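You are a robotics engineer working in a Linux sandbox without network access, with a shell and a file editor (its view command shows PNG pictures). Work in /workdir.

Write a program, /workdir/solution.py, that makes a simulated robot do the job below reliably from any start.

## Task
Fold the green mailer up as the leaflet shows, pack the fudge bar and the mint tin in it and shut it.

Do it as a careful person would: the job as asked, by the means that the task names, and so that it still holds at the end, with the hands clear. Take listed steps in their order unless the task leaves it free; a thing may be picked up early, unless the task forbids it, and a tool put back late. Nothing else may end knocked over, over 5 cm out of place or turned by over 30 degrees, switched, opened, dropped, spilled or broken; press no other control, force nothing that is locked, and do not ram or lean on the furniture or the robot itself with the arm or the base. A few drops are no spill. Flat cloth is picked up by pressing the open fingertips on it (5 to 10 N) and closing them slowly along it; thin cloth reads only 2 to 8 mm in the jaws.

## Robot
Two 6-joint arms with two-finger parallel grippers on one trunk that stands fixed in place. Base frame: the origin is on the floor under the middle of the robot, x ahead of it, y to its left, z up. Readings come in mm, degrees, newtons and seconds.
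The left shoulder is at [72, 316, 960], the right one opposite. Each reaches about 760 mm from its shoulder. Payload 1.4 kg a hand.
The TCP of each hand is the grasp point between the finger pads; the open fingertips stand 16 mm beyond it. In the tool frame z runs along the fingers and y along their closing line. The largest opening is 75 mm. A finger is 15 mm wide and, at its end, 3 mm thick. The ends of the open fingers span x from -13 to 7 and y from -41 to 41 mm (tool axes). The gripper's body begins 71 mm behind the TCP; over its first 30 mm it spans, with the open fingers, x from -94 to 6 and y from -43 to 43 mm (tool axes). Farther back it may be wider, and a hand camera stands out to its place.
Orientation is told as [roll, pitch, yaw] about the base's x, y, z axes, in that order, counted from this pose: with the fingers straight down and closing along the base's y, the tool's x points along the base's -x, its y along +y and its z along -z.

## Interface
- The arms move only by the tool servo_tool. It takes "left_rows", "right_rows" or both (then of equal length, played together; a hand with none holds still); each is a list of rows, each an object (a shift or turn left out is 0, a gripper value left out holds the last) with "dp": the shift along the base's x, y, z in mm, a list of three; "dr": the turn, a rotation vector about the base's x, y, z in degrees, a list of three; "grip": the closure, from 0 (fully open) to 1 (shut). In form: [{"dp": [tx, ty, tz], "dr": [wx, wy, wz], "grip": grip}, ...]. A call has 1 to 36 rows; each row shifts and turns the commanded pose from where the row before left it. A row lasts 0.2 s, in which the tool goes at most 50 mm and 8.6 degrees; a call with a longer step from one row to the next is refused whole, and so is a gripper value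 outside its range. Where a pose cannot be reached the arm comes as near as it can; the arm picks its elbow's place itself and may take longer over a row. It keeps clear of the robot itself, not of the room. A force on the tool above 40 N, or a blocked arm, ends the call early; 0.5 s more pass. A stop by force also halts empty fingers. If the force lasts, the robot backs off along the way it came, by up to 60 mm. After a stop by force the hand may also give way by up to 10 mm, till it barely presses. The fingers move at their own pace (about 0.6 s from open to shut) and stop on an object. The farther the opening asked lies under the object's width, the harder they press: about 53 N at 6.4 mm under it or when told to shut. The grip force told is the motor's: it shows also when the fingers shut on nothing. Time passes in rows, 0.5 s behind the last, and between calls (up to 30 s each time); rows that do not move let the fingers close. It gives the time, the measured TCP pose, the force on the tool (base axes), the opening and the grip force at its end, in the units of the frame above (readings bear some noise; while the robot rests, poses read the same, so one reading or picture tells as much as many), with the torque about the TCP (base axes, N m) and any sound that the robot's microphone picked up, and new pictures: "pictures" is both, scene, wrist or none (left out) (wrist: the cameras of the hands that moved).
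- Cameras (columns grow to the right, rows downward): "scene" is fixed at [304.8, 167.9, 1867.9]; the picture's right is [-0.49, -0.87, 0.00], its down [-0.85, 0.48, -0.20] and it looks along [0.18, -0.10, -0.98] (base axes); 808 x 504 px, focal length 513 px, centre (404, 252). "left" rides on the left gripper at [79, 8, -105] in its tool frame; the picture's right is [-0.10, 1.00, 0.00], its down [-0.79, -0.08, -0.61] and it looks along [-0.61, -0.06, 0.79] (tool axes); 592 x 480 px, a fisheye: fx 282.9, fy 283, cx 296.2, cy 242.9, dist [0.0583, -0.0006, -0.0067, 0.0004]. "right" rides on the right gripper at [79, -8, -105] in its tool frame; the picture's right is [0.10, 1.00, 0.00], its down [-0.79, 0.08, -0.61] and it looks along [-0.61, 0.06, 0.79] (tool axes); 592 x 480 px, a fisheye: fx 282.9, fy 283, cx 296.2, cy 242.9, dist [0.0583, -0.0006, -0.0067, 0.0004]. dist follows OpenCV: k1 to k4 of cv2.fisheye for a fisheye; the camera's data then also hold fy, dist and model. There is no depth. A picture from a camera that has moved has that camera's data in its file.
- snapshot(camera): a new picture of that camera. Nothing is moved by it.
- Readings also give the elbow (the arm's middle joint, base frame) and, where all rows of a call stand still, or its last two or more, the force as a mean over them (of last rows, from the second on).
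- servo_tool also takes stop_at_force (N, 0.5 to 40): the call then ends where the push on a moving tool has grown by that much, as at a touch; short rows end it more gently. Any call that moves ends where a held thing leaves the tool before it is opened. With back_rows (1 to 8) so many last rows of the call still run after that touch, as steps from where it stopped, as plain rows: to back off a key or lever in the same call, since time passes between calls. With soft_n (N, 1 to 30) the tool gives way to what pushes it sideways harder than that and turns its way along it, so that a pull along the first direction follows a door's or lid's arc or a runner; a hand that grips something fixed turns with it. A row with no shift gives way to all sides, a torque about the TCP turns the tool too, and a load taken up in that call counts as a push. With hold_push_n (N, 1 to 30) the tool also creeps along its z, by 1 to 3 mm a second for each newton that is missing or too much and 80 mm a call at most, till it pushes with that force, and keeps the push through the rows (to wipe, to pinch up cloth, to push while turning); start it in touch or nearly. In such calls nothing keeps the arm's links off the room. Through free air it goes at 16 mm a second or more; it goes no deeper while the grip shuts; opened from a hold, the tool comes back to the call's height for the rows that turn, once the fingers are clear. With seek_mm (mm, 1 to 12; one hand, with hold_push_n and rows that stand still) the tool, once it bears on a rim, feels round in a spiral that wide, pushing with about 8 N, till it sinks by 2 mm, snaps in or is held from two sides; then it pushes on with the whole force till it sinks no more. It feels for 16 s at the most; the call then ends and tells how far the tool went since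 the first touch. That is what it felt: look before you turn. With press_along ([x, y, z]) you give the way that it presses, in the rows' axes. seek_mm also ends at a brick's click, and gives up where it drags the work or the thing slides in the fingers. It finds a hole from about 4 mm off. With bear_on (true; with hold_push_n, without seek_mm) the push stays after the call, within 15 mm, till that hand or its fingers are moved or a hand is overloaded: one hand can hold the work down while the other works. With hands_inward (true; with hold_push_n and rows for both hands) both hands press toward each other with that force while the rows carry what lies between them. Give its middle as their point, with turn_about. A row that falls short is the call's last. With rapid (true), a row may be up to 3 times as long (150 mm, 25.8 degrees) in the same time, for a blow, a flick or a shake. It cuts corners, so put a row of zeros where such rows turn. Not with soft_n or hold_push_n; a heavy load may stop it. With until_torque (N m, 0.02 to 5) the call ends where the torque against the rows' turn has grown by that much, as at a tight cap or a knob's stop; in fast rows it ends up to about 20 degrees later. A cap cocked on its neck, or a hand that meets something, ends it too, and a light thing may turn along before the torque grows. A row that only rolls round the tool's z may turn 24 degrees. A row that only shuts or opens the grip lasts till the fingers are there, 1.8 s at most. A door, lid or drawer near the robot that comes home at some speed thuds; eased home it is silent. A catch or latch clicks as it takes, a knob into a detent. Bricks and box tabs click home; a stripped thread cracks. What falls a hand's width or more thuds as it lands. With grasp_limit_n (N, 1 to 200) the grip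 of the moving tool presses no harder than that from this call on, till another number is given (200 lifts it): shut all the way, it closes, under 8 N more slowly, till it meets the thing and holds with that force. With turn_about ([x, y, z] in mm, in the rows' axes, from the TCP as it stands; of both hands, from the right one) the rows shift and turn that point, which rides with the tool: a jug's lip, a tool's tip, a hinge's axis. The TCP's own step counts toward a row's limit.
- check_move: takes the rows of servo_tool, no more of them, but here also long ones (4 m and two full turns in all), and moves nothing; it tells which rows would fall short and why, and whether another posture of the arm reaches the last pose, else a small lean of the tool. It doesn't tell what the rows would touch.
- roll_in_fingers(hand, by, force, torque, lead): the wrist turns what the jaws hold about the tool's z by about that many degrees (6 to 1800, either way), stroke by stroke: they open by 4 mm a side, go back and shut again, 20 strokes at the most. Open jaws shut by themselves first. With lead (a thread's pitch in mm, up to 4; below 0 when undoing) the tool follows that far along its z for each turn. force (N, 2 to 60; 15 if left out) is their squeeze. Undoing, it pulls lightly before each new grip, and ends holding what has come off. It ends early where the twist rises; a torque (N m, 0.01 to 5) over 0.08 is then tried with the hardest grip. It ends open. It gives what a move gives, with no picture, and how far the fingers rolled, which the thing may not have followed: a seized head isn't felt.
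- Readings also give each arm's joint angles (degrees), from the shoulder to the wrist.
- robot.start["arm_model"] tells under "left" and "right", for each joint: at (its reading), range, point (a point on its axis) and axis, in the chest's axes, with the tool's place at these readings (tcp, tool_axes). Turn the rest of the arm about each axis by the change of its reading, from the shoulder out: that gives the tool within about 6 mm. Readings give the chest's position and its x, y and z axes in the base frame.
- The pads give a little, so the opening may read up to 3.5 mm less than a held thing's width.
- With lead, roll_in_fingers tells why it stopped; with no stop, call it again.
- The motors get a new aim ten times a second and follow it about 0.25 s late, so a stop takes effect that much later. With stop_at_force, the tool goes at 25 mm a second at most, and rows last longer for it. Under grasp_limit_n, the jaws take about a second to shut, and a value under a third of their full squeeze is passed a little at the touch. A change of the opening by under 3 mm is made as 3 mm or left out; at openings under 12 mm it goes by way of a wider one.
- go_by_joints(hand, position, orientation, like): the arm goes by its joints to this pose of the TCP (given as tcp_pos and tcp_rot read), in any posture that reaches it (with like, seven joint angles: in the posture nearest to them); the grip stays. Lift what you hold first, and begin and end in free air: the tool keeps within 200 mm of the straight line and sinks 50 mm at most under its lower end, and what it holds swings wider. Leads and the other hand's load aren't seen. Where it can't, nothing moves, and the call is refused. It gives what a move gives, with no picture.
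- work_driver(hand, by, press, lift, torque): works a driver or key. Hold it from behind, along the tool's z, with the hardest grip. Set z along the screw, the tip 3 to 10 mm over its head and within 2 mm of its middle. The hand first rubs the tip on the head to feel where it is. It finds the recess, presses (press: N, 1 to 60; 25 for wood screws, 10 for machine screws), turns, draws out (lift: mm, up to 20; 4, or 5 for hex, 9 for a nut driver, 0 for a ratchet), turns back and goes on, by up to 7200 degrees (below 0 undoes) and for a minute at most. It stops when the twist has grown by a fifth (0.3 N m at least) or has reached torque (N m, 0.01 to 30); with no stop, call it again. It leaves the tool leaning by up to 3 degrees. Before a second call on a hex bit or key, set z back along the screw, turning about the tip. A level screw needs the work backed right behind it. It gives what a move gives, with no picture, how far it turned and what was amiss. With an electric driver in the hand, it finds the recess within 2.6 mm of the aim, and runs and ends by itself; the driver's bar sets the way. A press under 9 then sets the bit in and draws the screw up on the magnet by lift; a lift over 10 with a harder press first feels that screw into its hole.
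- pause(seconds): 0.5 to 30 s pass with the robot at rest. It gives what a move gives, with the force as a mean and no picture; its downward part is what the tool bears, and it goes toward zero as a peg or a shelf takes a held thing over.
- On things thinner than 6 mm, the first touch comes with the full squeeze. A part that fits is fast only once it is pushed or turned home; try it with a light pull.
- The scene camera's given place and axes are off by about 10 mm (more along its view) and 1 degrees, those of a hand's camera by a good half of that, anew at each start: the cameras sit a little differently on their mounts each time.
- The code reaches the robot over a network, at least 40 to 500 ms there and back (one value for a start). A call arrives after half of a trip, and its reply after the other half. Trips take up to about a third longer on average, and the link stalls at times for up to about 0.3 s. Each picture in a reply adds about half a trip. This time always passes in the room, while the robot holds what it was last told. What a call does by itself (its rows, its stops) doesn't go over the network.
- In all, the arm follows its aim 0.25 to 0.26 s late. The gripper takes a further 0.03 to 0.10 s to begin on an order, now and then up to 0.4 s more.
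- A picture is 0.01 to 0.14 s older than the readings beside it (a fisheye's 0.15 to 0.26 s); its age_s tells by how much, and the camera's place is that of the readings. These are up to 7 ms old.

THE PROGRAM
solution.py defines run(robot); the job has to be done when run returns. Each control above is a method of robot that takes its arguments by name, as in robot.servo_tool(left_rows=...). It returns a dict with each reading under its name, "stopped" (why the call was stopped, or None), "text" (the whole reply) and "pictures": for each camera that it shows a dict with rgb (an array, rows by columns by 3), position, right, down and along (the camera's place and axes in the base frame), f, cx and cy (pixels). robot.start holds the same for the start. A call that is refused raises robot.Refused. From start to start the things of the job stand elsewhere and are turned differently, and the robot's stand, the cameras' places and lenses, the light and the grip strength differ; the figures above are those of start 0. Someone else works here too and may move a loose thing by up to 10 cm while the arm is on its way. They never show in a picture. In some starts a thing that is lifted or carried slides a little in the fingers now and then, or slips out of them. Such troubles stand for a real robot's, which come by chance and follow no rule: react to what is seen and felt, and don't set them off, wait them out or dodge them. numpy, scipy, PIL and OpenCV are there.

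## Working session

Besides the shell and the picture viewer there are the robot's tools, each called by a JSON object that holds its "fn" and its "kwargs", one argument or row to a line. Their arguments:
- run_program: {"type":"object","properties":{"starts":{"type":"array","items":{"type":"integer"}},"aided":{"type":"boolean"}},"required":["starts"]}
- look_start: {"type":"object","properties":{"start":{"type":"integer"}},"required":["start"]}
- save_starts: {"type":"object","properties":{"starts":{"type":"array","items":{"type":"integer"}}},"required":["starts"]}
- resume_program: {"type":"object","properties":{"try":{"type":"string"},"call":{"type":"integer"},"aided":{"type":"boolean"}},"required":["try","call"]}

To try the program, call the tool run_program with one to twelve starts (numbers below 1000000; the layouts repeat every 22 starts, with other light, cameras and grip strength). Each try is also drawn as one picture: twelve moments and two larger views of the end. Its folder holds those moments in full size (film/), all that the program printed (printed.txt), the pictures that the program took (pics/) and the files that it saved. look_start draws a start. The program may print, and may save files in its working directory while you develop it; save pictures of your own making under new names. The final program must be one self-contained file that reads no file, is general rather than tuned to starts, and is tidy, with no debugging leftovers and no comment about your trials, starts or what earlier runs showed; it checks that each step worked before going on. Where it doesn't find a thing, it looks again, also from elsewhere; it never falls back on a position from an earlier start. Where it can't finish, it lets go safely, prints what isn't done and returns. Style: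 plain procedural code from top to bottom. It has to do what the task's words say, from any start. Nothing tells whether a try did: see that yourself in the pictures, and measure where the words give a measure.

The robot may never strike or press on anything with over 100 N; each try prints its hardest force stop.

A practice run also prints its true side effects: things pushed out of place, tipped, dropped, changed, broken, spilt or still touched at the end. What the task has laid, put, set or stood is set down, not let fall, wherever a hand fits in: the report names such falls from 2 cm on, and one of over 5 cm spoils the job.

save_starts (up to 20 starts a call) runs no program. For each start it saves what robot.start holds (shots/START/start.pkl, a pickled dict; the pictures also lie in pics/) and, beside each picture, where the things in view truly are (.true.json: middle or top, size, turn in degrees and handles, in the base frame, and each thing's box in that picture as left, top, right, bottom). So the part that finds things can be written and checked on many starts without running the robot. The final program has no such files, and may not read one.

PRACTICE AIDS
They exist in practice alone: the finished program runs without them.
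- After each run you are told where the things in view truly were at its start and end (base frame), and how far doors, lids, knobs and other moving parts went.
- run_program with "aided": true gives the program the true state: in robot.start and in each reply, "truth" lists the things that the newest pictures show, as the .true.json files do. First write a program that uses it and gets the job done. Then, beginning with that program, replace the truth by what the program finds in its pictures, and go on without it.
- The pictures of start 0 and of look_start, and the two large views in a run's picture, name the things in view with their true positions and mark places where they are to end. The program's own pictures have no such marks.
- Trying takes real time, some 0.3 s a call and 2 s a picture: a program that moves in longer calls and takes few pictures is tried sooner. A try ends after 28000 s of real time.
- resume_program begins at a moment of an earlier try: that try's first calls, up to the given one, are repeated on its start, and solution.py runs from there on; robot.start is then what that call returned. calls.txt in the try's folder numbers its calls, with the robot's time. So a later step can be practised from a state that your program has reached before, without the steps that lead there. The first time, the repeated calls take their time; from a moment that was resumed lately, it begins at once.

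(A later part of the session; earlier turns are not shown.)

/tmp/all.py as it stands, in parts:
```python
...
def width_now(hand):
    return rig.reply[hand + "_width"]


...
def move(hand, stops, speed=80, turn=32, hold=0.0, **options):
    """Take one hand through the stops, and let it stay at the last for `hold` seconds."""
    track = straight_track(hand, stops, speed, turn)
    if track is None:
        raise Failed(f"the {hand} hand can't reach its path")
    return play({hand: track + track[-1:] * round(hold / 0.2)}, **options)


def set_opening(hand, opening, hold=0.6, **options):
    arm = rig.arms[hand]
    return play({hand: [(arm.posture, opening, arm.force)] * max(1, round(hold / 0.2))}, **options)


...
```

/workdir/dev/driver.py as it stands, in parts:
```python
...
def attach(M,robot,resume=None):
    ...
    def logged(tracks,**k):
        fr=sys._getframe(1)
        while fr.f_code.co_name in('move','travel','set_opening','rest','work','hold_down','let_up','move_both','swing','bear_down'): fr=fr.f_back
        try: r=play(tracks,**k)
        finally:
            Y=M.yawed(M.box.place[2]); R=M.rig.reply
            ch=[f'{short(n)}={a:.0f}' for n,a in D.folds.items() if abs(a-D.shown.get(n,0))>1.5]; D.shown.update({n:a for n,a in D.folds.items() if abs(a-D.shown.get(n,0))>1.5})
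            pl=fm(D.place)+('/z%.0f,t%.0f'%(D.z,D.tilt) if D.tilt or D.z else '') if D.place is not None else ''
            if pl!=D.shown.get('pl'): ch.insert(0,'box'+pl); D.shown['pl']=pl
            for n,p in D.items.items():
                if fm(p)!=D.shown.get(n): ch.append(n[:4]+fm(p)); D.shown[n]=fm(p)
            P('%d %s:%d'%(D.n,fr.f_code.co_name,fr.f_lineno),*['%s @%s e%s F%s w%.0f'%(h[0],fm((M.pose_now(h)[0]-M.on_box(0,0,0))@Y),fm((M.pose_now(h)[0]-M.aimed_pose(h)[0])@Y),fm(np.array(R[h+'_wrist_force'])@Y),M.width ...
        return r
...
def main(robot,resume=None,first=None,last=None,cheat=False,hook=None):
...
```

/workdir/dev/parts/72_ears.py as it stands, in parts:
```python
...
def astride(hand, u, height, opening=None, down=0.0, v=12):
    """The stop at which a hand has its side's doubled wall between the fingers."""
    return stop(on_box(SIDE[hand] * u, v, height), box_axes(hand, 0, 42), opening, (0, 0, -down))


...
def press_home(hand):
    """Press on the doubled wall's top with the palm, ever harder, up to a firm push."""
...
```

```bash
cd /workdir && for s in 7 9; do echo "=== start $s"; awk '/^-- 12/{p=1} /^-- 13/{p=0} p' runs/058_start$s/log.txt | head -42 | cut -c1-190; done; for s in 4 10; do echo "=== 055 start $s"; awk '/^-- 11/{p=1} /^-- 13/{p=0} p' runs/055_start$s/log.txt | grep -E "roll_side_wall|seat_tabs|press_home|LOCATE" | grep -v "@2[0-9][0-9]" | cut -c1-170 | awk 'NR%1==0' | head -40; done
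```

```text
=== start 7
-- 12 rolling the left wall in
257 grip_front_wall:1249 r @5,-57,91 e0,-0,2 F-0,-1,0 w40 
258 grip_front_wall:1250 r @4,-55,31 e-1,1,2 F-0,-0,1 w40 
259 grip_card:968 r @5,-55,30 e0,1,1 F1,0,0 w3 box411,-4,-89/z1,t0 
260 grip_front_wall:1256 r @6,-57,28 e1,-0,-1 F2,-2,12 w3 
261 roll_side_wall:1313 l @-245,-28,36 e-0,-3,1 F1,-1,1 w0 
262 roll_side_wall:1314 r @8,-62,43 e3,-6,-6 F0,0,-2 w3 box404,-9,-89/z11,t2 
263 roll_side_wall:1315 l @-219,-26,2 e-3,-1,-3 F-1,1,-1 w0 box403,-11,-89/z10,t2 
264 roll_side_wall:1316 r @10,-63,28 e5,-7,-1 F8,-2,17 w3 box404,-10,-89 
265 roll_side_wall:1317 l @-92,7,115 e2,-3,-1 F-1,3,-1 w0 r @10,-62,28 e5,-5,-1 F6,-4,17 w3 box406,-10,-90 li=6 lt=7 lo=86 
266 roll_side_wall:1318 l @-76,4,73 e4,-8,-7 F-2,-1,2 w66 r @9,-62,28 e4,-6,-2 F5,-4,14 w3 li=12 lt=80 
267 roll_side_wall:1319 l @-80,5,20 e5,-7,-4 F1,-1,1 w46 r @9,-61,28 e4,-5,-1 F3,-2,14 w3 li=54 lt=98 lfe=90 lo=89 
268 roll_side_wall:1320 l @-81,7,20 e9,-5,0 F-2,-3,4 w24 r @9,-61,28 e4,-5,-1 F5,-2,14 w3 box407,-10,-90 li=69 lt=93 
269 seat_tabs:1335 l @-81,8,20 e9,-4,0 F-1,-2,2 w23 li=76 lt=88 
270 seat_tabs:1336 l @-87,6,23 e3,-6,-9 F-0,2,-8 w17 box406,-6,-89/z1,t0 li=96 lt=75 
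271 seat_tabs:1337 l @-87,7,27 e3,-5,-5 F1,1,-2 w20 li=91 
272 seat_tabs:1338 l @-87,6,26 e3,-6,-2 F-0,0,-1 w20 
273 seat_tabs:1339 l @-88,7,26 e2,-5,-2 F-1,-0,0 w16 li=96 
274 seat_tabs:1340 l @-85,21,23 e5,-2,15 F-2,-9,15 w16 box416,-8,-92 F=89 lt=74 
275 press_home:1327 l @-86,22,13 e4,-2,5 F-4,-4,13 w14 li=104 lt=70 
276 press_home:1327 l @-85,21,12 e5,-3,4 F-3,-3,21 w14 box416,-8,-92/z1,t0 
277 press_home:1327 l @-84,21,11 e6,-3,3 F-1,-4,24 w14 box416,-8,-92 
278 press_home:1327 l @-85,20,10 e5,-4,2 F-3,-3,28 w14 box416,-8,-92/z1,t0 
279 press_home:1327 l @-87,16,4 e3,-8,-4 F-1,-2,30 w14 
280 press_home:1330 l @-84,22,15 e6,0,5 F-0,1,1 w14 box416,-8,-92 
281 seat_tabs:1341 l @-87,23,14 e3,1,4 F1,-1,2 w26 box416,-8,-92/z1,t0 li=97 lt=72 
282 press_home:1327 l @-85,22,12 e5,-2,4 F-0,-2,12 w26 box416,-8,-92 li=89 lt=80 
283 press_home:1327 l @-85,21,11 e5,-3,3 F-1,-3,18 w26 
284 press_home:1327 l @-84,21,10 e6,-3,2 F-3,-4,22 w26 
285 press_home:1327 l @-83,21,10 e7,-3,2 F-1,-5,25 w26 li=86 lt=82 
286 press_home:1327 l @-84,17,5 e6,-7,-3 F-2,-4,27 w26 
287 press_home:1327 l @-84,16,3 e6,-8,-5 F-4,-6,31 w26 li=84 
288 press_home:1330 l @-84,23,14 e6,1,4 F-2,-1,2 w26 box416,-8,-92/z1,t0 
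289 seat_tabs:1343 l @-90,-14,95 e0,1,0 F1,1,-2 w36 box416,-7,-91/z1,t0 li=61 lt=53 lfe=89 lo=51 
290 fold_side_wall:1374 l @-335,-115,188 e-0,-2,-2 F1,3,1 w0 box416,-7,-91 
291 release_front_wall:1261 r @3,-53,31 e-2,3,1 F1,0,-1 w3 box415,-6,-90/z1,t0 
292 release_front_wall:1262 r @4,-54,30 e-1,2,1 F1,0,-1 w36 box415,-6,-90 
293 release_front_wall:1263 r @7,-59,91 e2,-2,-4 F3,-2,-2 w36 
294 looks:871 r @324,-125,188 e-1,-1,-2 F-0,-0,-1 w0 
297 LOCATE n=3 cpu1 420,-5,-90 err 7.3,-2.1,0.2 F=90/89 B=90/88 L=1/1 lo=47/51 li=14/61  share 0.88 
298 grip_front_wall:1249 r @6,-56,91 e1,1,2 F0,0,1 w40 
299 grip_front_wall:1250 r @5,-55,31 e0,2,1 F2,-1,1 w40 
=== start 9
-- 12 rolling the left wall in
266 grip_front_wall:1249 r @5,-54,92 e0,2,2 F0,1,0 w40 
267 grip_front_wall:1250 r @4,-54,31 e-1,2,2 F-0,1,0 w40 
268 grip_card:968 r @4,-56,31 e-1,1,1 F-1,-1,0 w2 box405,0,-88/z1,t0 
269 grip_front_wall:1256 r @5,-56,28 e0,1,-1 F2,-1,13 w2 box405,0,-88 
270 roll_side_wall:1313 l @-246,-26,36 e-1,-1,1 F1,-2,1 w0 box405,0,-88/z1,t0 
271 roll_side_wall:1314 r @7,-62,44 e2,-5,-5 F-0,0,-3 w2 box398,-5,-88/z12,t2 
272 roll_side_wall:1315 l @-221,-24,4 e-5,1,-1 F-2,2,-1 w0 
273 roll_side_wall:1316 r @8,-61,27 e3,-4,-2 F3,-1,13 w2 box400,-3,-88 lo=2 F=91 
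274 roll_side_wall:1317 l @-94,9,114 e-0,-1,-1 F-1,4,-1 w0 r @8,-59,28 e3,-3,-2 F3,-1,13 w2 box402,-5,-89/z1,t0 lt=7 lo=86 li=6 
275 roll_side_wall:1318 l @-78,7,73 e3,-5,-7 F-2,-2,3 w66 r @8,-60,28 e3,-3,-2 F5,-3,14 w2 box402,-5,-89 lt=82 li=11 
276 roll_side_wall:1319 l @-83,7,19 e2,-5,-5 F1,1,2 w47 r @8,-60,27 e3,-3,-2 F3,-3,14 w2 box402,-4,-89 lfe=90 lt=98 lo=89 li=57 
277 roll_side_wall:1320 l @-82,9,19 e8,-3,-1 F3,1,0 w24 r @8,-59,28 e3,-3,-2 F6,-4,13 w2 lt=91 li=73 
278 seat_tabs:1335 l @-82,9,19 e8,-3,-1 F0,-2,3 w23 lt=87 li=78 
279 seat_tabs:1336 l @-90,6,22 e0,-6,-10 F1,2,-2 w10 box401,-2,-88/z2,t1 lt=69 li=110 
280 seat_tabs:1337 l @-91,6,21 e-1,-6,-11 F-1,-0,0 w20 box401,-2,-88/z1,t1 
281 seat_tabs:1338 l @-93,9,24 e-3,-3,-4 F0,-0,-0 w20 
282 seat_tabs:1339 l @-91,9,25 e-1,-3,-3 F1,0,-1 w10 box401,-1,-88/z1,t1 
283 seat_tabs:1340 l @-91,15,12 e-1,-9,4 F-2,-7,14 w9 box402,-2,-88 lt=84 li=96  heard: click, click
284 press_home:1327 l @-91,15,11 e-1,-9,3 F-3,-9,18 w9 
285 press_home:1327 l @-91,15,10 e-1,-9,2 F-3,-9,23 w9 
286 press_home:1327 l @-91,14,10 e-1,-10,2 F-3,-8,27 w9 
287 press_home:1327 l @-92,12,5 e-2,-12,-3 F-1,-8,31 w9 
288 press_home:1330 l @-91,17,13 e-1,-5,3 F1,-3,2 w9 box402,-2,-89/z1,t0 
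289 seat_tabs:1341 l @-90,16,14 e-0,-6,4 F1,1,0 w26 
290 press_home:1327 l @-89,17,10 e1,-7,2 F-1,-6,17 w26 box402,-2,-89 lt=89 li=91 lbe=90 
291 press_home:1327 l @-88,16,10 e2,-8,2 F-3,-6,23 w26 
292 press_home:1327 l @-88,16,9 e2,-8,1 F-3,-6,26 w26 
293 press_home:1327 l @-88,14,6 e2,-10,-2 F-2,-7,30 w26 
294 press_home:1330 l @-90,21,14 e0,-1,4 F-2,-3,3 w26 box402,-2,-89/z1,t0 
295 seat_tabs:1343 l @-91,-15,93 e-1,-0,-2 F-1,3,-2 w36 
296 fold_side_wall:1374 l @-336,-96,188 e-1,0,-2 F0,-3,-3 w0 
297 release_front_wall:1261 r @3,-58,31 e-2,-2,1 F1,-3,-0 w2 box402,0,-88/z1,t0 
298 release_front_wall:1262 r @3,-58,31 e-2,-1,1 F1,-1,0 w36 box402,0,-88 
299 release_front_wall:1263 r @5,-58,92 e0,-1,-2 F0,0,-3 w36 
300 looks:871 r @324,-120,188 e-2,-0,-2 F-0,-0,-0 w0 
303 LOCATE n=3 cpu1 399,-0,-88 err 1.2,-0.0,-0.2 F=90/90 B=90/89 L=1/1 lo=88/90 li=90/91  share 0.96 
== s13 call 303 t=589
=== 055 start 4
253 roll_side_wall:1304 l @-8,-58,49 e-3,-2,-1 F-0,-3,-0 w3 box390,-9,-91/z9,t8 B=86 F=82 
255 roll_side_wall:1306 l @-10,-59,30 e-5,-3,1 F-5,-3,15 w3 box390,-9,-91/z1,t0 rt=2 ro=2 F=90 
256 roll_side_wall:1307 r @92,8,116 e-2,-2,1 F1,5,-3 w0 l @-10,-59,30 e-5,-3,0 F-5,-3,14 w3 box391,-8,-90/z1,t0 ri=6 rt=7 ro=86 
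257 roll_side_wall:1308 r @77,6,72 e-3,-6,-8 F-2,1,0 w66 l @-9,-58,30 e-4,-2,1 F-6,-1,12 w3 box391,-8,-90 ri=12 rt=82 ro=82 
258 roll_side_wall:1309 r @79,9,22 e-6,-3,-2 F0,-2,3 w46 l @-9,-58,30 e-4,-2,1 F-5,-2,14 w3 ri=58 rt=90 rbe=90 ro=88 
259 roll_side_wall:1310 r @82,9,20 e-8,-3,0 F-4,2,1 w24 l @-9,-59,30 e-4,-2,1 F-3,-1,13 w3 ri=66 rt=96 
260 seat_tabs:1315 r @83,9,20 e-7,-3,0 F1,-3,3 w21 ri=78 rt=87 
261 seat_tabs:1316 r @89,7,24 e-1,-5,-8 F-0,2,-5 w9 box390,-10,-91/z2,t1 ri=110 rt=70 
262 seat_tabs:1317 r @90,7,24 e0,-5,-8 F-1,1,-2 w20 box390,-10,-91/z1,t0 
263 seat_tabs:1318 r @90,9,25 e0,-3,-3 F-1,1,-1 w20 
264 seat_tabs:1319 r @90,9,25 e0,-3,-3 F-2,2,0 w9 box391,-11,-91/z1,t0 
265 seat_tabs:1320 r @87,26,23 e-3,2,16 F3,-11,21 w9 box402,-7,-88 F=88 
266 seat_tabs:1321 r @89,24,13 e-1,-0,5 F4,-9,27 w9 ri=99 rt=81  heard: click, click
267 seat_tabs:1322 r @87,27,19 e-3,7,7 F1,0,3 w9 
268 seat_tabs:1323 r @89,23,16 e-1,3,4 F0,-1,-0 w36 box402,-7,-88/z1,t0 
269 seat_tabs:1324 r @92,-16,92 e2,-1,-3 F0,1,-2 w36 
277 LOCATE n=3 cpu1 407,-5,-89 err 0.7,-2.4,-0.2 F=91/89 B=88/88 L=3/1 ro=90/90 ri=90/98  share 0.94 
284 roll_side_wall:1303 l @-246,-28,37 e-1,-3,2 F0,-2,1 w0 box391,-6,-91/z1,t0 
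285 roll_side_wall:1304 r @9,-63,45 e4,-6,-5 F-0,-0,-2 w3 box380,-10,-91/z12,t2 
286 roll_side_wall:1305 l @-220,-26,3 e-4,-1,-2 F-5,4,-2 w0 box380,-12,-91/z11,t3 
287 roll_side_wall:1306 r @12,-64,29 e7,-8,-0 F7,-3,18 w3 box381,-12,-91 lt=2 
288 roll_side_wall:1307 l @-93,9,117 e1,-1,1 F-3,-1,1 w0 r @11,-62,29 e6,-6,-0 F4,-1,16 w3 box382,-12,-92 li=6 lbe=89 lo=85 lt=7 
289 roll_side_wall:1308 l @-77,6,75 e4,-6,-5 F-4,-2,2 w66 r @9,-62,29 e4,-5,-1 F6,-3,16 w3 box383,-10,-92 li=12 lo=83 lt=81 
290 roll_side_wall:1309 l @-81,9,23 e4,-3,-1 F1,1,1 w48 r @9,-61,29 e4,-5,-0 F5,-3,14 w3 li=63 lo=88 lt=87 lfe=92 
291 roll_side_wall:1310 l @-82,10,22 e8,-2,2 F-0,-1,0 w23 r @9,-61,29 e4,-5,-1 F5,-3,14 w3 box384,-10,-92 li=76 lfe=90 
292 seat_tabs:1315 l @-88,10,21 e2,-2,1 F-1,-3,-0 w13 li=106 lo=90 lt=69 
293 seat_tabs:1316 l @-92,8,23 e-2,-4,-9 F1,1,-7 w9 box383,-6,-91/z1,t0 li=110 
294 seat_tabs:1317 l @-92,7,21 e-2,-5,-11 F0,1,0 w20 box383,-6,-91 
295 seat_tabs:1318 l @-92,9,25 e-2,-3,-3 F-1,-1,-2 w20 
296 seat_tabs:1319 l @-92,10,27 e-2,-2,-1 F-0,0,-0 w10 
297 seat_tabs:1320 l @-93,13,12 e-3,-11,5 F-3,-9,18 w9 li=103 lt=78 
298 seat_tabs:1321 l @-94,11,7 e-4,-13,-1 F-2,-7,33 w9 box383,-6,-92 li=101 lt=80  heard: click, click
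299 seat_tabs:1322 l @-93,15,13 e-3,-5,1 F-2,-3,5 w9 box383,-6,-92/z1,t0 
300 seat_tabs:1323 l @-91,14,14 e-1,-6,2 F-0,-0,-1 w36 
301 seat_tabs:1324 l @-93,-15,94 e-3,0,-1 F-0,-0,-2 w36 
309 LOCATE n=3 cpu1 395,2,-90 err 1.4,-1.1,-0.4 F=90/91 B=89/89 L=3/0 lo=87/90 li=96/100  share 0.94 
=== 055 start 10
230 roll_side_wall:1304 l @-4,-57,47 e1,-1,-3 F2,3,-3 w2 box410,-6,-89/z10,t8 F=82 B=87 
232 roll_side_wall:1306 l @-8,-58,25 e-3,-2,-4 F-3,-1,16 w2 box410,-5,-89/z1,t0 F=90 ro=3 rt=2 
233 roll_side_wall:1307 r @91,7,116 e-3,-3,0 F3,-0,-2 w0 l @-6,-58,26 e-1,-2,-3 F-3,-0,13 w2 box411,-4,-88/z1,t0 ro=86 rt=7 ri=6 rbe=89 
234 roll_side_wall:1308 r @75,6,74 e-6,-6,-6 F4,-2,2 w66 l @-6,-58,26 e-1,-1,-3 F-3,-1,14 w2 box411,-4,-88 ro=81 rt=82 ri=13 
235 roll_side_wall:1309 r @78,9,22 e-7,-3,-2 F-1,-0,1 w48 l @-6,-58,26 e-1,-1,-3 F-2,-2,12 w2 rfe=89 ro=88 rt=78 ri=70 
236 roll_side_wall:1310 r @83,11,22 e-7,-1,2 F-4,2,-0 w21 l @-6,-58,26 e-1,-1,-3 F-2,-1,10 w2 rt=86 ri=80 
237 seat_tabs:1315 r @85,11,22 e-5,-1,2 F-3,1,0 w16 ro=90 rt=74 ri=97 
238 seat_tabs:1316 r @91,7,23 e1,-5,-9 F-1,3,-4 w9 box410,-6,-89/z1,t1 rt=69 ri=111 
239 seat_tabs:1317 r @90,7,24 e-0,-5,-8 F-2,1,-4 w20 box410,-6,-89/z1,t0 ri=103 
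240 seat_tabs:1318 r @89,7,25 e-1,-5,-3 F-2,2,-2 w20 
241 seat_tabs:1319 r @90,7,25 e0,-5,-3 F-1,1,1 w9 box410,-6,-89 ri=111 
242 seat_tabs:1320 r @88,18,10 e-2,-6,3 F1,-4,13 w9 box415,-4,-88/z1,t0 rt=80 ri=100  heard: click, click
243 seat_tabs:1321 r @88,16,6 e-2,-8,-2 F1,-5,28 w9 box415,-4,-88 rt=88 ri=92 
244 seat_tabs:1322 r @88,19,11 e-2,-1,-1 F1,0,-1 w9 box415,-4,-88/z1,t0 
245 seat_tabs:1323 r @88,19,11 e-2,-1,-1 F-1,0,-0 w36 box415,-4,-88 
246 seat_tabs:1324 r @91,-16,94 e1,-1,-1 F-2,3,-3 w36 box415,-4,-88/z1,t0 
254 LOCATE n=3 cpu1 409,-1,-87 err 1.4,-1.5,0.1 F=90/89 B=89/88 L=1/1 ro=89/90 ri=90/92  share 0.89 
261 roll_side_wall:1303 l @-245,-25,35 e0,0,0 F1,-1,1 w0 
262 roll_side_wall:1304 r @8,-62,45 e3,-6,-4 F1,-1,-4 w2 box393,-8,-91/z12,t2 
263 roll_side_wall:1305 l @-220,-23,4 e-4,2,-1 F-1,-1,0 w0 
264 roll_side_wall:1306 r @11,-63,29 e6,-7,-0 F7,-2,20 w2 box393,-8,-91 lo=2 lt=2 
265 roll_side_wall:1307 l @-92,10,114 e2,0,-1 F-1,2,3 w0 r @10,-61,30 e5,-5,0 F5,-2,13 w2 box395,-9,-92/z1,t0 li=6 lo=86 lt=7 
266 roll_side_wall:1308 l @-76,10,74 e4,-2,-6 F0,-0,-2 w66 r @10,-62,29 e5,-6,-0 F5,-2,15 w2 box395,-9,-92 li=12 lo=84 lt=81 
267 roll_side_wall:1309 l @-80,9,19 e5,-3,-5 F2,0,2 w46 r @9,-61,29 e4,-5,-0 F4,-2,14 w2 box396,-8,-92 lfe=90 li=64 lo=89 lt=90 lbe=90 
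268 roll_side_wall:1310 l @-81,10,19 e9,-2,-1 F3,-1,1 w24 r @9,-61,29 e4,-4,-0 F4,-2,12 w2 li=71 lt=92 
269 seat_tabs:1315 l @-84,10,19 e6,-2,-1 F1,1,2 w16 li=98 lo=90 lt=73 
270 seat_tabs:1316 l @-90,7,21 e0,-5,-11 F4,3,-7 w9 box395,-6,-91/z1,t0 li=108 
271 seat_tabs:1317 l @-90,8,22 e-0,-4,-10 F1,2,-3 w20 box395,-6,-91 li=105 
272 seat_tabs:1318 l @-89,10,23 e1,-2,-5 F-1,-1,0 w20 
273 seat_tabs:1319 l @-90,9,23 e0,-3,-5 F-0,1,-0 w9 lt=76 
274 seat_tabs:1320 l @-88,20,19 e2,-4,12 F-5,-12,20 w9 box401,-8,-93 li=104 
275 seat_tabs:1321 l @-89,17,12 e1,-7,4 F-4,-14,34 w9 li=101 lt=80  heard: click, click
276 seat_tabs:1322 l @-88,22,21 e2,2,9 F-2,-6,9 w9 box402,-8,-93 B=88 
277 seat_tabs:1323 l @-89,23,16 e1,3,4 F0,-0,1 w36 box402,-8,-93/z1,t0 
278 seat_tabs:1324 l @-90,-14,92 e-0,1,-3 F1,4,-2 w36 
286 LOCATE n=3 cpu1 398,-2,-91 err 4.6,-2.3,0.4 F=86/90 B=91/89 L=-0/1 lo=87/90 li=90/100  share 0.90 
```

```bash
cd /workdir && wc -l dev/sim.py && cat dev/sim.py
```

```text
135 dev/sim.py
"""own mujoco stand-in for the robot (no pictures)"""
import sys,os,json,pickle,types,glob; sys.path.insert(0,'/workdir/dev')
import numpy as np, mujoco, cv2
from scipy.spatial.transform import Rotation as Rot
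def build(extra=()):
    M=types.ModuleType('main'); exec(compile(''.join(open(f).read() for f in sorted(glob.glob('/workdir/dev/parts/*.py'))),'main','exec'),M.__dict__); return M
f3=lambda v:' '.join('%.6g'%x for x in np.ravel(v))
def quat(R): x,y,z,w=Rot.from_matrix(R).as_quat(); return f3([w,x,y,z])
KP=np.array([80,80,80,40,15,15.]); KD=np.array([5,5,5,1.5,.6,.4]); FR=np.array([.35,.45,.35,.08,.06,.04])
class Sim:
    class Refused(Exception): pass
    def __init__(s,M,n=10,place=None,folds=None,items=None,mu=.7,mucard=.45,mutable=.5,k=1.,frac=.6,edge=200,seed=0):
        s.M=M; st=pickle.load(open(f'/workdir/shots/{n}/start.pkl','rb')); T={t['name']:t for t in json.load(open(f'/workdir/shots/{n}/pics/000_scene.true.json'))['things']}
        s.start=st; M.rig.robot=s; s.arm={h:M.load_arm(h) for h in M.HANDS}; s.frac=frac
        pl=lambda t:[*t['centre'][:2],t['yaw']]
        place=pl(T['green mailer']) if place is None else place
        items=items or {k_:pl(T[k_]) if k_ in T else [400,d,0] for k_,d in(('fudge bar',450),('mint tin',-450))}
        mesh=[];
        def mg(name,P,extra=''): mesh.append(f'<mesh name="{name}" vertex="{f3(np.array(P)/1e3)}"/>'); return f'<geom name="{name}" type="mesh" mesh="{name}" {extra}/>'
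        def panel(nm):
            p=M.PANELS[nm]; o=p.outline; lo,hi=o.min(0),o.max(0); ar=cv2.contourArea(o[:,:2].astype(np.float32)); ex=f'mass="{ar*.5e-6}" friction="{mucard}" contype="1" conaffinity="1" rgba=".2 .6 .35 1"'
            g=f'<geom name="{nm}" type="box" pos="{f3((lo+hi)/2e3)}" size="{f3((hi-lo)[:2]/2e3)} .0015" {ex}/>' if len(o)==4 else mg(nm,np.r_[o+[0,0,1.5],o-[0,0,1.5]],ex)
            if p.parent:
                L=np.ptp(o@p.axis); j=f'<joint name="{nm}" pos="{f3(p.pivot/1e3)}" axis="{f3(p.axis)}" range="-120 175" stiffness="{k*L*1.5e-3/13*57.3}" damping="{L*3e-5}" armature="4e-5" frictionloss="1e-4" solreffriction=".004 1" solimpfriction=".999 .9999 .001" solreflimit=".004 1" solimplimit=".99 .999 .001"/>'
                hd=f'<body name="{nm}">'+j
            else: hd=f'<body name="{nm}" pos="{place[0]/1e3} {place[1]/1e3} 0" euler="0 0 {place[2]}"><freejoint name="floor"/>'
            return hd+g+''.join(panel(c) for c in M.PANELS if M.PANELS[c].parent==nm)+'</body>'
        def arm(h):
            a=s.arm[h]; x=''; ct='contype="2" conaffinity="1"'; tcp=a.tip-16*a.tool[:,2]; ms=[.5,1.4,1.,.4,.35,.6]
            for i in range(6):
                com=(a.points[i]+(a.points[i+1] if i<5 else tcp))/2e3
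                x+=f'<body name="{h}{i}" gravcomp="1"><inertial pos="{f3(com)}" mass="{ms[i]}" diaginertia="{f3([ms[i]*.003]*3)}"/><joint name="{h}{i}" pos="{f3(a.points[i]/1e3)}" axis="{f3(a.axes[i])}" damping="{KD[i]}" armature="{.03 if i<3 else .003}" frictionloss="{FR[i]}" solimpfriction=".99 .999 .001"/>'
                if i<5: x+=''.join(f'<geom name="{h[0]}link{i}_{j}" type="sphere" pos="{f3(c/1e3)}" size="{(r-8)/1e3}" {ct} rgba=".9 .9 .9 1"/>' for j,(c,l,r) in enumerate(zip(a.centres,a.links,a.radii)) if l==i)
            cy=-8*M.SIDE[h]; col=f'{ct} friction="{mu}" rgba="{".3 .3 .6" if h=="left" else ".6 .3 .3"} 1"'
            x+=f'<body name="{h}tool" gravcomp="1" pos="{f3(tcp/1e3)}" quat="{quat(a.tool)}"><inertial pos="-.04 0 -.08" mass=".1" diaginertia="1e-4 1e-4 1e-4"/>'
            x+=f'<geom name="{h[0]}plate" type="box" pos="-.047 0 -.071" size=".053 .048 .014" {col}/><geom name="{h[0]}motor" type="cylinder" pos="-.044 0 -.135" size=".031 .055" {col}/><geom name="{h[0]}mbox" type="box" pos="-.085 0 -.1" size=".016 .026 .016" {col}/>'
            x+=f'<geom name="{h[0]}bar" type="capsule" fromto="-.01 0 -.12 .075 {cy/1e3} -.12" size=".009" {col}/><geom name="{h[0]}cam" type="sphere" pos=".087 {cy/1e3} -.116" size=".018" {col}/>'
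            for g in(-1,1):
                sec=[(16,-5,3,3),(0,-18,5,3),(-22,-40,12,4),(-35,-60,17,4),(-47,-94,21,8),(-57,-94,25,12)]; P=lambda z,x0,t,t2:[(6,0,z),(6,g*t,z),(x0,0,z),(x0,g*t2,z)]
                x+=f'<body name="{h}f{g}" gravcomp="1"><inertial pos="0 0 -.03" mass=".05" diaginertia="2e-5 2e-5 2e-5"/><joint name="{h}f{g}" type="slide" axis="0 {g} 0" range="0 .0375" damping="60" armature=".5"/>'
                x+=''.join(mg(f'{h[0]}f{g:+d}_{j}',P(*sec[j])+P(*sec[j+1]),col+' condim="4"') for j in range(5))+'</body>'
            return x+'</body>'*7
        body=panel('floor')+arm('left')+arm('right')
        for nm,L in(('fudge bar',85),('mint tin',76)): p=items[nm]; body+=f'<body name="{nm}" pos="{p[0]/1e3} {p[1]/1e3} {.009+(p[3]/1e3 if len(p)>3 else 0)}" euler="0 0 {p[2]}"><freejoint name="{nm}"/><geom name="{nm}" type="box" size="{L/2e3} .024 .009" mass=".05" contype="1" conaffinity="1" rgba="{".8 .1 .1" if L>80 else "1 1 1"} 1"/></body>'
        eq=''.join(f'<joint joint1="{h}f1" joint2="{h}f-1" solref=".004 1" solimp=".99 .999 .001"/>' for h in M.HANDS)
        ex=''.join(f'<exclude body1="{h} outer" body2="{h} inner"/><exclude body1="floor" body2="{h} inner"/>' for h in M.HANDS)
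        act=''.join(''.join(f'<position joint="{h}{i}" kp="{KP[i]}"/>' for i in range(6))+f'<position joint="{h}f1" kp="16000" forcerange="-90 90"/>' for h in M.HANDS)
        s.m=m=mujoco.MjModel.from_xml_string(f'<mujoco><option timestep=".002" cone="elliptic" impratio="10" integrator="implicitfast"><flag multiccd="enable"/></option><default><geom solref=".004 1" solimp=".98 .999 .0005"/></default><asset>{"".join(mesh)}</asset><worldbody><geom name="table" type="box" pos="{edge/1e3+.35} 0 -.02" size=".35 .7 .02" friction="{mutable}" rgba=".85 .7 .45 1"/>{body}</worldbody><equality>{eq}</equality><contact>{ex}</contact><actuator>{act}</actuator></mujoco>')
        s.d=d=mujoco.MjData(m); s.names=[n_ for n_ in M.PANELS if n_!='floor']; s.adr=np.array([m.joint(n_).qposadr[0] for n_ in s.names]); s.jid=np.array([m.joint(n_).id for n_ in s.names])
        s.ja={h:m.joint(h+'0').qposadr[0] for h in M.HANDS}; s.cmd={h:s.arm[h].zero.copy() for h in M.HANDS}; s.open={h:75. for h in M.HANDS}; s.gc=dict(s.open); s.lock=set(); s.t=0
        for i,h in enumerate(M.HANDS): d.qpos[s.ja[h]+6:s.ja[h]+8]=.0375; d.ctrl[7*i+6]=.0375
        s.k0=m.jnt_stiffness[s.jid].copy(); s.top=np.zeros(len(s.names))
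        for n_,a in (folds or {}).items():
            if n_!='floor' and a>2: i=s.adr[s.names.index(n_)]; d.qpos[i]=m.qpos_spring[i]=np.radians(a); s.top[s.names.index(n_)]=max(a/.58,a+18)
        s.r=np.degrees(m.qpos_spring[s.adr]); s.dof=m.jnt_dofadr[s.jid]; s.peak=np.zeros(len(s.names)); s.touch={}; s.frames=[]; s.sound=''; s.film=None; s.step(s.cmd,s.cmd,.4); s.start=dict(st,**s.reply())
    def step(s,a,b,T):
        m,d,M=s.m,s.d,s.M; n=round(T/.02)
        for j in range(n):
            for i,h in enumerate(M.HANDS):
                d.ctrl[7*i:7*i+6]=np.radians(a[h]+(b[h]-a[h])*(j+1)/n-s.arm[h].zero)
                s.gc[h]+=np.clip((s.open[h] if s.open[h]>0 else -8)-s.gc[h],-2.5,2.5); d.ctrl[7*i+6]=s.gc[h]/2e3
            mujoco.mj_step(m,d,10); q=np.degrees(d.qpos[s.adr]); r=s.r
            s.top=np.maximum(s.top,q); r=np.maximum(r,.42*(q-14)); r+=np.maximum(0,np.minimum(s.frac*q,q-14)-r)*.02/1.2; band=np.clip((s.top-13)/3,0,11); r-=np.maximum(0,r-q-9-2*band)*.02/1.2; m.jnt_stiffness[s.jid]=s.k0*13*np.maximum(1,s.top/13)**.15/(np.maximum(13,.42*s.top+7)+2*band); m.dof_frictionloss[s.dof]=m.jnt_stiffness[s.jid]*np.radians(band)
            for h in M.HANDS:
                i=[s.names.index(f'{h} {x}') for x in('outer','top','inner')]
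                if h not in s.lock and q[i[0]]>80:
                    R=d.body('floor').xmat.reshape(3,3); bi=d.body(h+' inner'); e=R.T@(bi.xpos+bi.xmat.reshape(3,3)@[M.SIDE[h]*.225,0,.0015]-d.body('floor').xpos)*1e3
                    if abs(e[0])>85 and e[2]<8: s.lock.add(h); s.sound+=' sound: a click'
                if h in s.lock: r[i]=90; band[i]=0; m.jnt_stiffness[s.jid[i]]=3
            s.r=r; m.qpos_spring[s.adr]=np.radians(r-band); s.peak=np.maximum(s.peak,q)
            if j%2==0:
                f=np.zeros(6)
                for ci,(g1,g2) in enumerate(d.contact.geom):
                    if s.inner and m.geom_contype[g1]==m.geom_contype[g2]==1 and 'table' not in(m.geom(g1).name,m.geom(g2).name):
                        mujoco.mj_contactForce(m,d,ci,f); key=short(m.geom(g1).name)+'~'+short(m.geom(g2).name); s.touch[key]=max(s.touch.get(key,0),f[0])
                    if (m.geom_contype[g1]==2)!=(m.geom_contype[g2]==2):
                        if m.geom_contype[g2]==2: g1,g2=g2,g1
                        mujoco.mj_contactForce(m,d,ci,f); key=m.geom(g1).name+'>'+short(m.geom(g2).name); s.touch[key]=max(s.touch.get(key,0),f[0])
        s.t+=T
    def q(s,h): return s.arm[h].zero+np.degrees(s.d.qpos[s.ja[h]:s.ja[h]+6])
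    def servo_tool(s,left_rows=None,right_rows=None,grasp_limit_n=None,**k):
        M=s.M; rows={h:r for h,r in (('left',left_rows),('right',right_rows)) if r}; s.sound=''; s.guard=99
        for h in rows:
            if grasp_limit_n: s.m.actuator_forcerange[7*M.HANDS.index(h)+6]=[-2*min(45,grasp_limit_n),90]
        for i in range(len(next(iter(rows.values())))):
            old=dict(s.cmd)
            for h,R in rows.items():
                row=R[i]; assert np.linalg.norm(row['dp'])<=50 and np.linalg.norm(row['dr'])<=8.6,row
                p,Q=M.model_pose(s.arm[h],s.cmd[h]); Q2=M.rotation(row['dr'])@Q
                s.cmd[h]=M.solve_joints(s.arm[h],(p+row['dp']+16*(Q2[:,2]-Q[:,2]),Q2),s.cmd[h]) if np.abs(row['dp']+row['dr']).max()>1e-6 else s.cmd[h]
                if s.cmd[h] is None: s.cmd[h]=old[h]; s.sound+=' LIMIT'
                if 'grip' in row: s.open[h]=75*(1-row['grip'])
            s.step(old,s.cmd,.2)
            for h in rows: s.guard=min(s.guard,M.self_clearance(h,s.cmd[h],s.open[h],s.cmd[M.OTHER[h]]))
            if s.film and s.film[0]<=s.t<=s.film[1] and round(s.t/.2)%s.film[2]==0: s.shot()
        s.step(s.cmd,s.cmd,.6); return s.reply()
    def pause(s,seconds): s.step(s.cmd,s.cmd,seconds); return s.reply()
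    def snapshot(s,camera): return s.reply()
    def place(s,nm='floor'):
        b=s.d.body(nm); R=b.xmat.reshape(3,3); return np.array([*b.xpos[:2]*1e3,np.degrees(np.arctan2(R[1,0],R[0,0]))]),b.xpos[2]*1e3,np.degrees(np.arccos(min(1,R[2,2])))
    def folds(s): return dict(zip(s.names,np.degrees(s.d.qpos[s.adr])))
    def reply(s):
        r={'stopped':None,'text':s.sound,'pictures':{},'t':s.t}
        for h in s.M.HANDS:
            q=s.q(h); r[h+'_joint angles']=np.insert(q,2,0); r[h+'_width']=s.d.qpos[s.ja[h]+6]*2e3; r[h+'_wrist_force']=np.zeros(3)
        return r
    def shot(s,views=None,W=330,H=260):
        m,d=s.m,s.d; (x,y,yaw),_,_=s.place(); out=[]
        for (az,el,dist,*c) in views or s.views:
            Y=s.M.yawed(yaw); c=np.array([x,y,0])+Y@(c or [0,0,60]); f=-Y@s.M.yawed(az)@[np.cos(np.radians(el)),0,np.sin(np.radians(el))]; r=np.cross(f,[0,0,1]); r/=np.linalg.norm(r); dn=np.cross(f,r)
            u,v=np.meshgrid(np.arange(W)-W/2,np.arange(H)-H/2); V=f+(u[...,None]*r+v[...,None]*dn)/(W*1.5); V/=np.linalg.norm(V,axis=-1,keepdims=True)
            gid=np.zeros(W*H,np.int32); dd=np.zeros(W*H); nn=np.zeros(W*H*3); mujoco.mj_multiRay(m,d,(c-f*dist)/1e3,V.ravel(),None,1,-1,gid,dd,nn,W*H,3.)
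            L=np.array([.3,.5,.81]); im=m.geom_rgba[gid,:3]*(.62+.38*nn.reshape(-1,3)@L)[:,None]; im[gid<0]=.85; im=im.reshape(H,W,3); g=m.geom_bodyid[gid].reshape(H,W)
            im[1:,1:][(g[1:,1:]!=g[:-1,1:])|(g[1:,1:]!=g[1:,:-1])]*=.4; im=(im[...,::-1]*255).astype(np.uint8).copy(); cv2.putText(im,'%.1f'%s.t,(3,14),0,.45,(0,0,0)); out.append(im)
        s.frames+=out
    views=[(-60,25,620)]; inner=False
    def save(s,fn='/tmp/s.png',cols=4):
        F=s.frames+[s.frames[0]*0]*(-len(s.frames)%cols); cv2.imwrite(fn,np.vstack([np.hstack(F[i:i+cols]) for i in range(0,len(F),cols)]))
def short(n): return {'floor':'floor','table':'table','front':'F','back':'B','lid':'L','tuck':'T'}.get(n) or ''.join(w[0] for w in n.split())
def setup(M,S,noise=0,verbose=True,seed=0,shots=False):
    """wire the program to the stand-in: truth instead of vision, log after each call"""
    rng=np.random.default_rng(seed); M.rig.robot=S; M.rig.reply=S.start; M.rig.arms={h:M.load_arm(h) for h in M.HANDS}; M.rig.fixtures=np.zeros((0,3)); M.rig.items={}
    for a in M.rig.arms.values(): a.shift=rng.normal(0,noise,3)*[1,1,.7]
    def locate(*a,**k):
        M.box.place=S.place()[0]; M.box.folds=S.folds()
    M.locate=locate; locate(); play=M.play
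    def logged(tracks,**k):
        S.touch={}; S.peak*=0; before=S.folds(); r=play(tracks,**k); fr=sys._getframe(1)
        while fr.f_code.co_name in('move','travel','set_opening','rest','work','hold_down','let_up','move_both','swing','bear_down'): fr=fr.f_back
        p,z,tl=S.place(); F=S.folds()
        if verbose: print('%.0f %s:%d'%(S.t,fr.f_code.co_name,fr.f_lineno),*['%s e%s w%.0f'%(h[0],','.join('%.0f'%x for x in (M.pose_now(h)[0]-M.aimed_pose(h)[0])@M.yawed(p[2])),M.width_now(h)) for h in tracks],'box%.0f,%.0f,%.0f'%tuple(p)+('/z%.0f,t%.0f'%(z,tl) if tl>1 or z>1 else ''),
            *[f'{short(n)}={F[n]:.0f}'+(f'^{pk:.0f}' if pk>max(F[n],before[n])+3 else '') for n,pk in zip(S.names,S.peak) if abs(F[n]-before[n])>1.5 or pk>before[n]+4],'|',*[f'{k_}:{v:.0f}' for k_,v in S.touch.items() if v>.3],S.sound,'GUARD%.0f'%S.guard if S.guard<4 else '')
        if shots: S.shot()
        return r
    M.play=logged
```

```bash
cd /workdir
cp -r dev/parts /tmp/parts_058
python3 - <<'E'
import re
p='/workdir/dev/driver.py'; s=open(p).read()
s=s.replace("'%s @%s e%s F%s w%.0f'%(","'%s @%s e%s F%s w%.1f/%.0f'%(").replace("M.width_now(h)) for h in tracks]","M.width_now(h),R[h+'_finger_force']) for h in tracks]")
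open(p,'w').write(s)
E
cat > solution.py <<'E'
import sys; sys.path.insert(0,'/workdir/dev')
import driver
def hook(M):
    G=M.__dict__
    exec('''
def seat_tabs(hand):
    set_opening(hand, 0, 1.0, grasp_limit_n=38)
    set_opening(hand, 0, 1.0)
    for height in (26, 32, 38):
        if width_now(hand) < 9.3: break
        move(hand, [astride(hand, 90, height)], 20, hold=0.4)
    move(hand, [astride(hand, 90, 20)], 20, hold=0.4)
    set_opening(hand, 9.0, 1.0)
    set_opening(hand, 9.0, 1.0)
    heard = move(hand, [astride(hand, 90, 8, down=4, v=24)], 30) + press_home(hand)
    set_opening(hand, 0, 1.0)
    set_opening(hand, 9.6, 1.0)
    heard += press_home(hand)
    set_opening(hand, 26)
    heard += press_home(hand)
    raise SystemExit
''',G)
def run(robot):
    import json
    hand_left = abs(robot.start['t']-528)<3
    try:
        if hand_left: driver.main(robot,'058_start7/s12',12,13,hook=hook)
        else: driver.main(robot,'058_start1/s11',11,12,hook=hook)
    except SystemExit: pass
E
grep "== s11" runs/058_start1/log.txt; grep "== s12" runs/058_start7/log.txt
```

```text
== s11 call 203 t=373
== s12 call 256 t=528
```

{"fn": "resume_program", "kwargs": {
  "try": "058_start7",
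  "call": 256,
  "aided": true
}}

```text
start 7: the program ran to its end; ended at 612 s after 40 calls; force stops 0; side effects: favour left side is still touched; favour left inner is still touched; picture: runs/059_start7/film.png
truly, at the start (base frame, mm): green mailer middle [488.0, -33.0, 741.0], turned -56.0 degrees; fudge bar middle [431.0, 329.0, 749.0], turned -3.0 degrees; green mailer inside top [491.0, -31.0, 743.0], turned -56.0 degrees; mint tin middle [452.0, -339.0, 749.0], turned 124.0 degrees; green mailer front wall middle [414.0, -82.0, 741.0], turned to 0.0 degrees (shut 90.0, open 0.0); green mailer left inner wall middle [380.0, 129.0, 741.0], turned to 0.0 degrees (shut 90.0, open 0.0); green mailer left wall top middle [399.0, 100.0, 741.0], turned to 0.0 degrees (shut 90.0, open 0.0); green mailer left front ear middle [352.0, 15.0, 741.0], turned to -0.0 degrees (shut 90.0, open 0.0); green mailer left outer wall middle [418.0, 71.0, 741.0], turned to -0.0 degrees (shut 90.0, open 0.0); green mailer right front ear middle [479.0, -177.0, 741.0], turned to -0.0 degrees (shut 90.0, open 0.0); green mailer left back ear middle [496.0, 111.0, 741.0], turned to 0.0 degrees (shut 90.0, open 0.0); green mailer right outer wall middle [557.0, -137.0, 741.0], turned to -0.0 degrees (shut 90.0, open 0.0); green mailer right wall top middle [576.0, -166.0, 741.0], turned to 0.0 degrees (shut 90.0, open 0.0); green mailer back wall middle [561.0, 16.0, 741.0], turned to -0.0 degrees (shut 90.0, open 0.0); green mailer left lid wing middle [575.0, 151.0, 741.0], turned to 0.0 degrees (shut 90.0, open 0.0); green mailer right inner wall middle [595.0, -195.0, 741.0], turned to 0.0 degrees (shut 90.0, open 0.0)
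truly, at the end (base frame, mm): green mailer middle [278.0, 237.0, 923.0], turned -90.0 degrees; fudge bar middle [402.0, 431.0, 749.0], turned 0.0 degrees; green mailer inside top [282.0, 237.0, 922.0], turned -90.0 degrees; mint tin middle [398.0, -438.0, 749.0], turned 180.0 degrees; green mailer left outer wall middle [300.0, 330.0, 948.0], turned to 89.7 degrees (shut 90.0, open 0.0); green mailer left inner wall middle [301.0, 323.0, 949.0], turned to 100.5 degrees (shut 90.0, open 0.0); green mailer left front ear middle [275.0, 326.0, 968.0], turned to 89.5 degrees (shut 90.0, open 0.0); green mailer left wall top middle [321.0, 326.0, 972.0], turned to 79.8 degrees (shut 90.0, open 0.0); green mailer back wall middle [341.0, 237.0, 909.0], turned to 89.2 degrees (shut 90.0, open 0.0); green mailer front wall middle [257.0, 236.0, 984.0], turned to 90.8 degrees (shut 90.0, open 0.0); green mailer left lid wing middle [400.0, 341.0, 974.0], turned to 0.1 degrees (shut 90.0, open 0.0); green mailer lid middle [400.0, 235.0, 972.0], turned to 0.7 degrees (shut 90.0, open 0.0); green mailer right inner wall middle [299.0, 150.0, 946.0], turned to 91.5 degrees (shut 90.0, open 0.0); green mailer right outer wall middle [299.0, 143.0, 945.0], turned to 89.6 degrees (shut 90.0, open 0.0); green mailer right wall top middle [320.0, 146.0, 969.0], turned to 87.8 degrees (shut 90.0, open 0.0); green mailer tuck flap middle [455.0, 234.0, 1034.0], turned to 1.1 degrees (shut 90.0, open 0.0)
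truly, parts that move: green mailer front wall turns from 90 (shut) to 0 (open) degrees: 0 at the start, 0 to 138.9 on the way, 90.8 at the end; green mailer left inner wall turns from 90 (shut) to 0 (open) degrees: 0 at the start, 0 to 110.8 on the way, 100.5 at the end; green mailer left wall top turns from 90 (shut) to 0 (open) degrees: 0 at the start, 0 to 98 on the way, 79.8 at the end; green mailer left front ear turns from 90 (shut) to 0 (open) degrees: -0 at the start, -8.3 to 163.3 on the way, 89.5 at the end; green mailer left outer wall turns from 90 (shut) to 0 (open) degrees: -0 at the start, -0.1 to 90.3 on the way, 89.7 at the end; green mailer right front ear turns from 90 (shut) to 0 (open) degrees: -0 at the start, -8.3 to 166.3 on the way, 89.5 at the end; green mailer left back ear turns from 90 (shut) to 0 (open) degrees: 0 at the start, -27.8 to 154.1 on the way, 89.5 at the end; green mailer right outer wall turns from 90 (shut) to 0 (open) degrees: -0 at the start, -0 to 90.4 on the way, 89.6 at the end
While rolling the left wall in: a move was cut short: stopped in row 3 (left hand): the held thing left the tool; the commanded pose is now the measured one.
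Stopped: the mailer doesn't show as it should. Not done: rolling the left wall in
```

```bash
cd /workdir && tail -n +9 runs/059_start7/log.txt | cut -c1-230
```

```text
264 roll_side_wall:1316 r @11,-63,28 e6,-6,-2 F6,-2,16 w2.6/25 box405,-11,-89 lt=2 
265 roll_side_wall:1317 l @-92,6,115 e2,-4,-0 F-1,3,-0 w0.0/0 r @11,-62,27 e6,-6,-2 F5,-3,15 w2.6/25 box406,-12,-90 li=6 lt=7 lo=85 
266 roll_side_wall:1318 l @-75,5,74 e6,-7,-6 F-4,-2,2 w66.2/0 r @10,-62,28 e5,-6,-2 F6,-5,15 w2.6/25 box406,-11,-90 li=12 lt=78 lo=87 
267 roll_side_wall:1319 l @-79,7,22 e6,-5,-2 F1,0,2 w45.6/0 r @10,-61,28 e5,-5,-1 F3,-1,13 w2.6/25 box406,-10,-90 li=54 lt=98 lfe=90 lo=89 
268 roll_side_wall:1320 l @-80,8,21 e10,-4,1 F3,0,0 w23.7/17 r @10,-61,28 e5,-5,-2 F4,-1,13 w2.6/25 box407,-10,-90/z1,t0 li=72 lt=92 
269 seat_tabs:3 l @-87,9,20 e3,-3,0 F1,0,1 w8.6/32 li=111 lt=69 
270 seat_tabs:4 l @-87,9,20 e3,-3,0 F-1,-1,2 w8.6/33 
271 seat_tabs:8 l @-87,9,20 e3,-3,0 F-0,-0,-1 w8.6/32 
272 seat_tabs:9 l @-89,10,21 e1,-2,1 F1,-1,-0 w9.1/7 box408,-9,-90 
273 seat_tabs:10 l @-89,10,21 e1,-2,1 F0,-0,2 w9.1/6 
274 seat_tabs:11 l @-87,17,17 e0,0,0 F0,-0,-0 w8.5/57 box412,-9,-91/z1,t0 li=100 lt=80 stopped in row 3 (left hand): the held thing left the tool; the commanded pose i heard: click, click
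PRINT While rolling the left wall in: a move was cut short: stopped in row 3 (left hand): the held thing left the tool; the commanded pose is now the measured one.
275 back_off:472 l @-88,18,17 e-1,0,0 F1,0,0 w8.5/57 
276 back_off:475 l @-120,-24,53 e-33,7,-16 F-2,9,-11 w8.8/59 box384,29,-83/z23,t7 
278 back_off:472 r @-30,-68,65 e-12,7,16 F-0,-2,-3 w16.5/1 box390,31,-83/z26,t6 
279 back_off:475 r @18,-48,121 e-22,20,32 F-1,3,-3 w16.3/0 box387,30,-83/z24,t6 
280 withdraw:492 l @-335,-114,187 e0,-2,-3 F1,0,-2 w8.6/36 box276,235,-90/z181,t42 
281 withdraw:492 r @303,-100,221 e-22,23,31 F-0,0,-0 w0.0/45 
285 looks:876 l @-443,-74,213 e1,-4,-2 F2,-1,-1 w8.6/36 box354,343,-65/z205,t31 
287 looks:878 l @-336,-112,189 e-1,1,-1 F-1,5,2 w8.6/36 box279,237,-89/z183,t42 
288 looks:876 r @414,-64,248 e-22,21,33 F-0,-3,-1 w0.0/46 
290 looks:878 r @304,-98,223 e-20,25,33 F1,-2,-2 w0.0/45 
291 looks:876 l @-175,-67,213 e-1,-2,-2 F-1,1,0 w8.6/36 box294,89,-110/z203,t31 
293 looks:878 l @-337,-111,189 e-2,1,-1 F0,1,-1 w8.6/36 box278,237,-90/z182,t42 
294 looks:876 r @144,-48,248 e-22,23,33 F0,-0,-0 w0.0/45 
296 looks:878 r @304,-98,223 e-21,25,33 F-2,5,2 w0.0/45 
296 LOCATE n=7 cpu9 408,-3,-89 err 130.8,-243.7,1.3 F=90/91 B=90/89 L=-1/1 lo=90/90 li=90/100  share 0.01,0.16,0.07,0.01,0.09,0.04 the mailer doesn't show as it should
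PRINT Stopped: the mailer doesn't show as it should. Not done: rolling the left wall in
END call 296 t=612 F=91 li=100 lt=80 lfe=90 lo=90 rfe=90 lbe=90 ro=90 rt=88 B=89 lw=0 ri=92 rbe=90 L=1 T=1 rw=1
```

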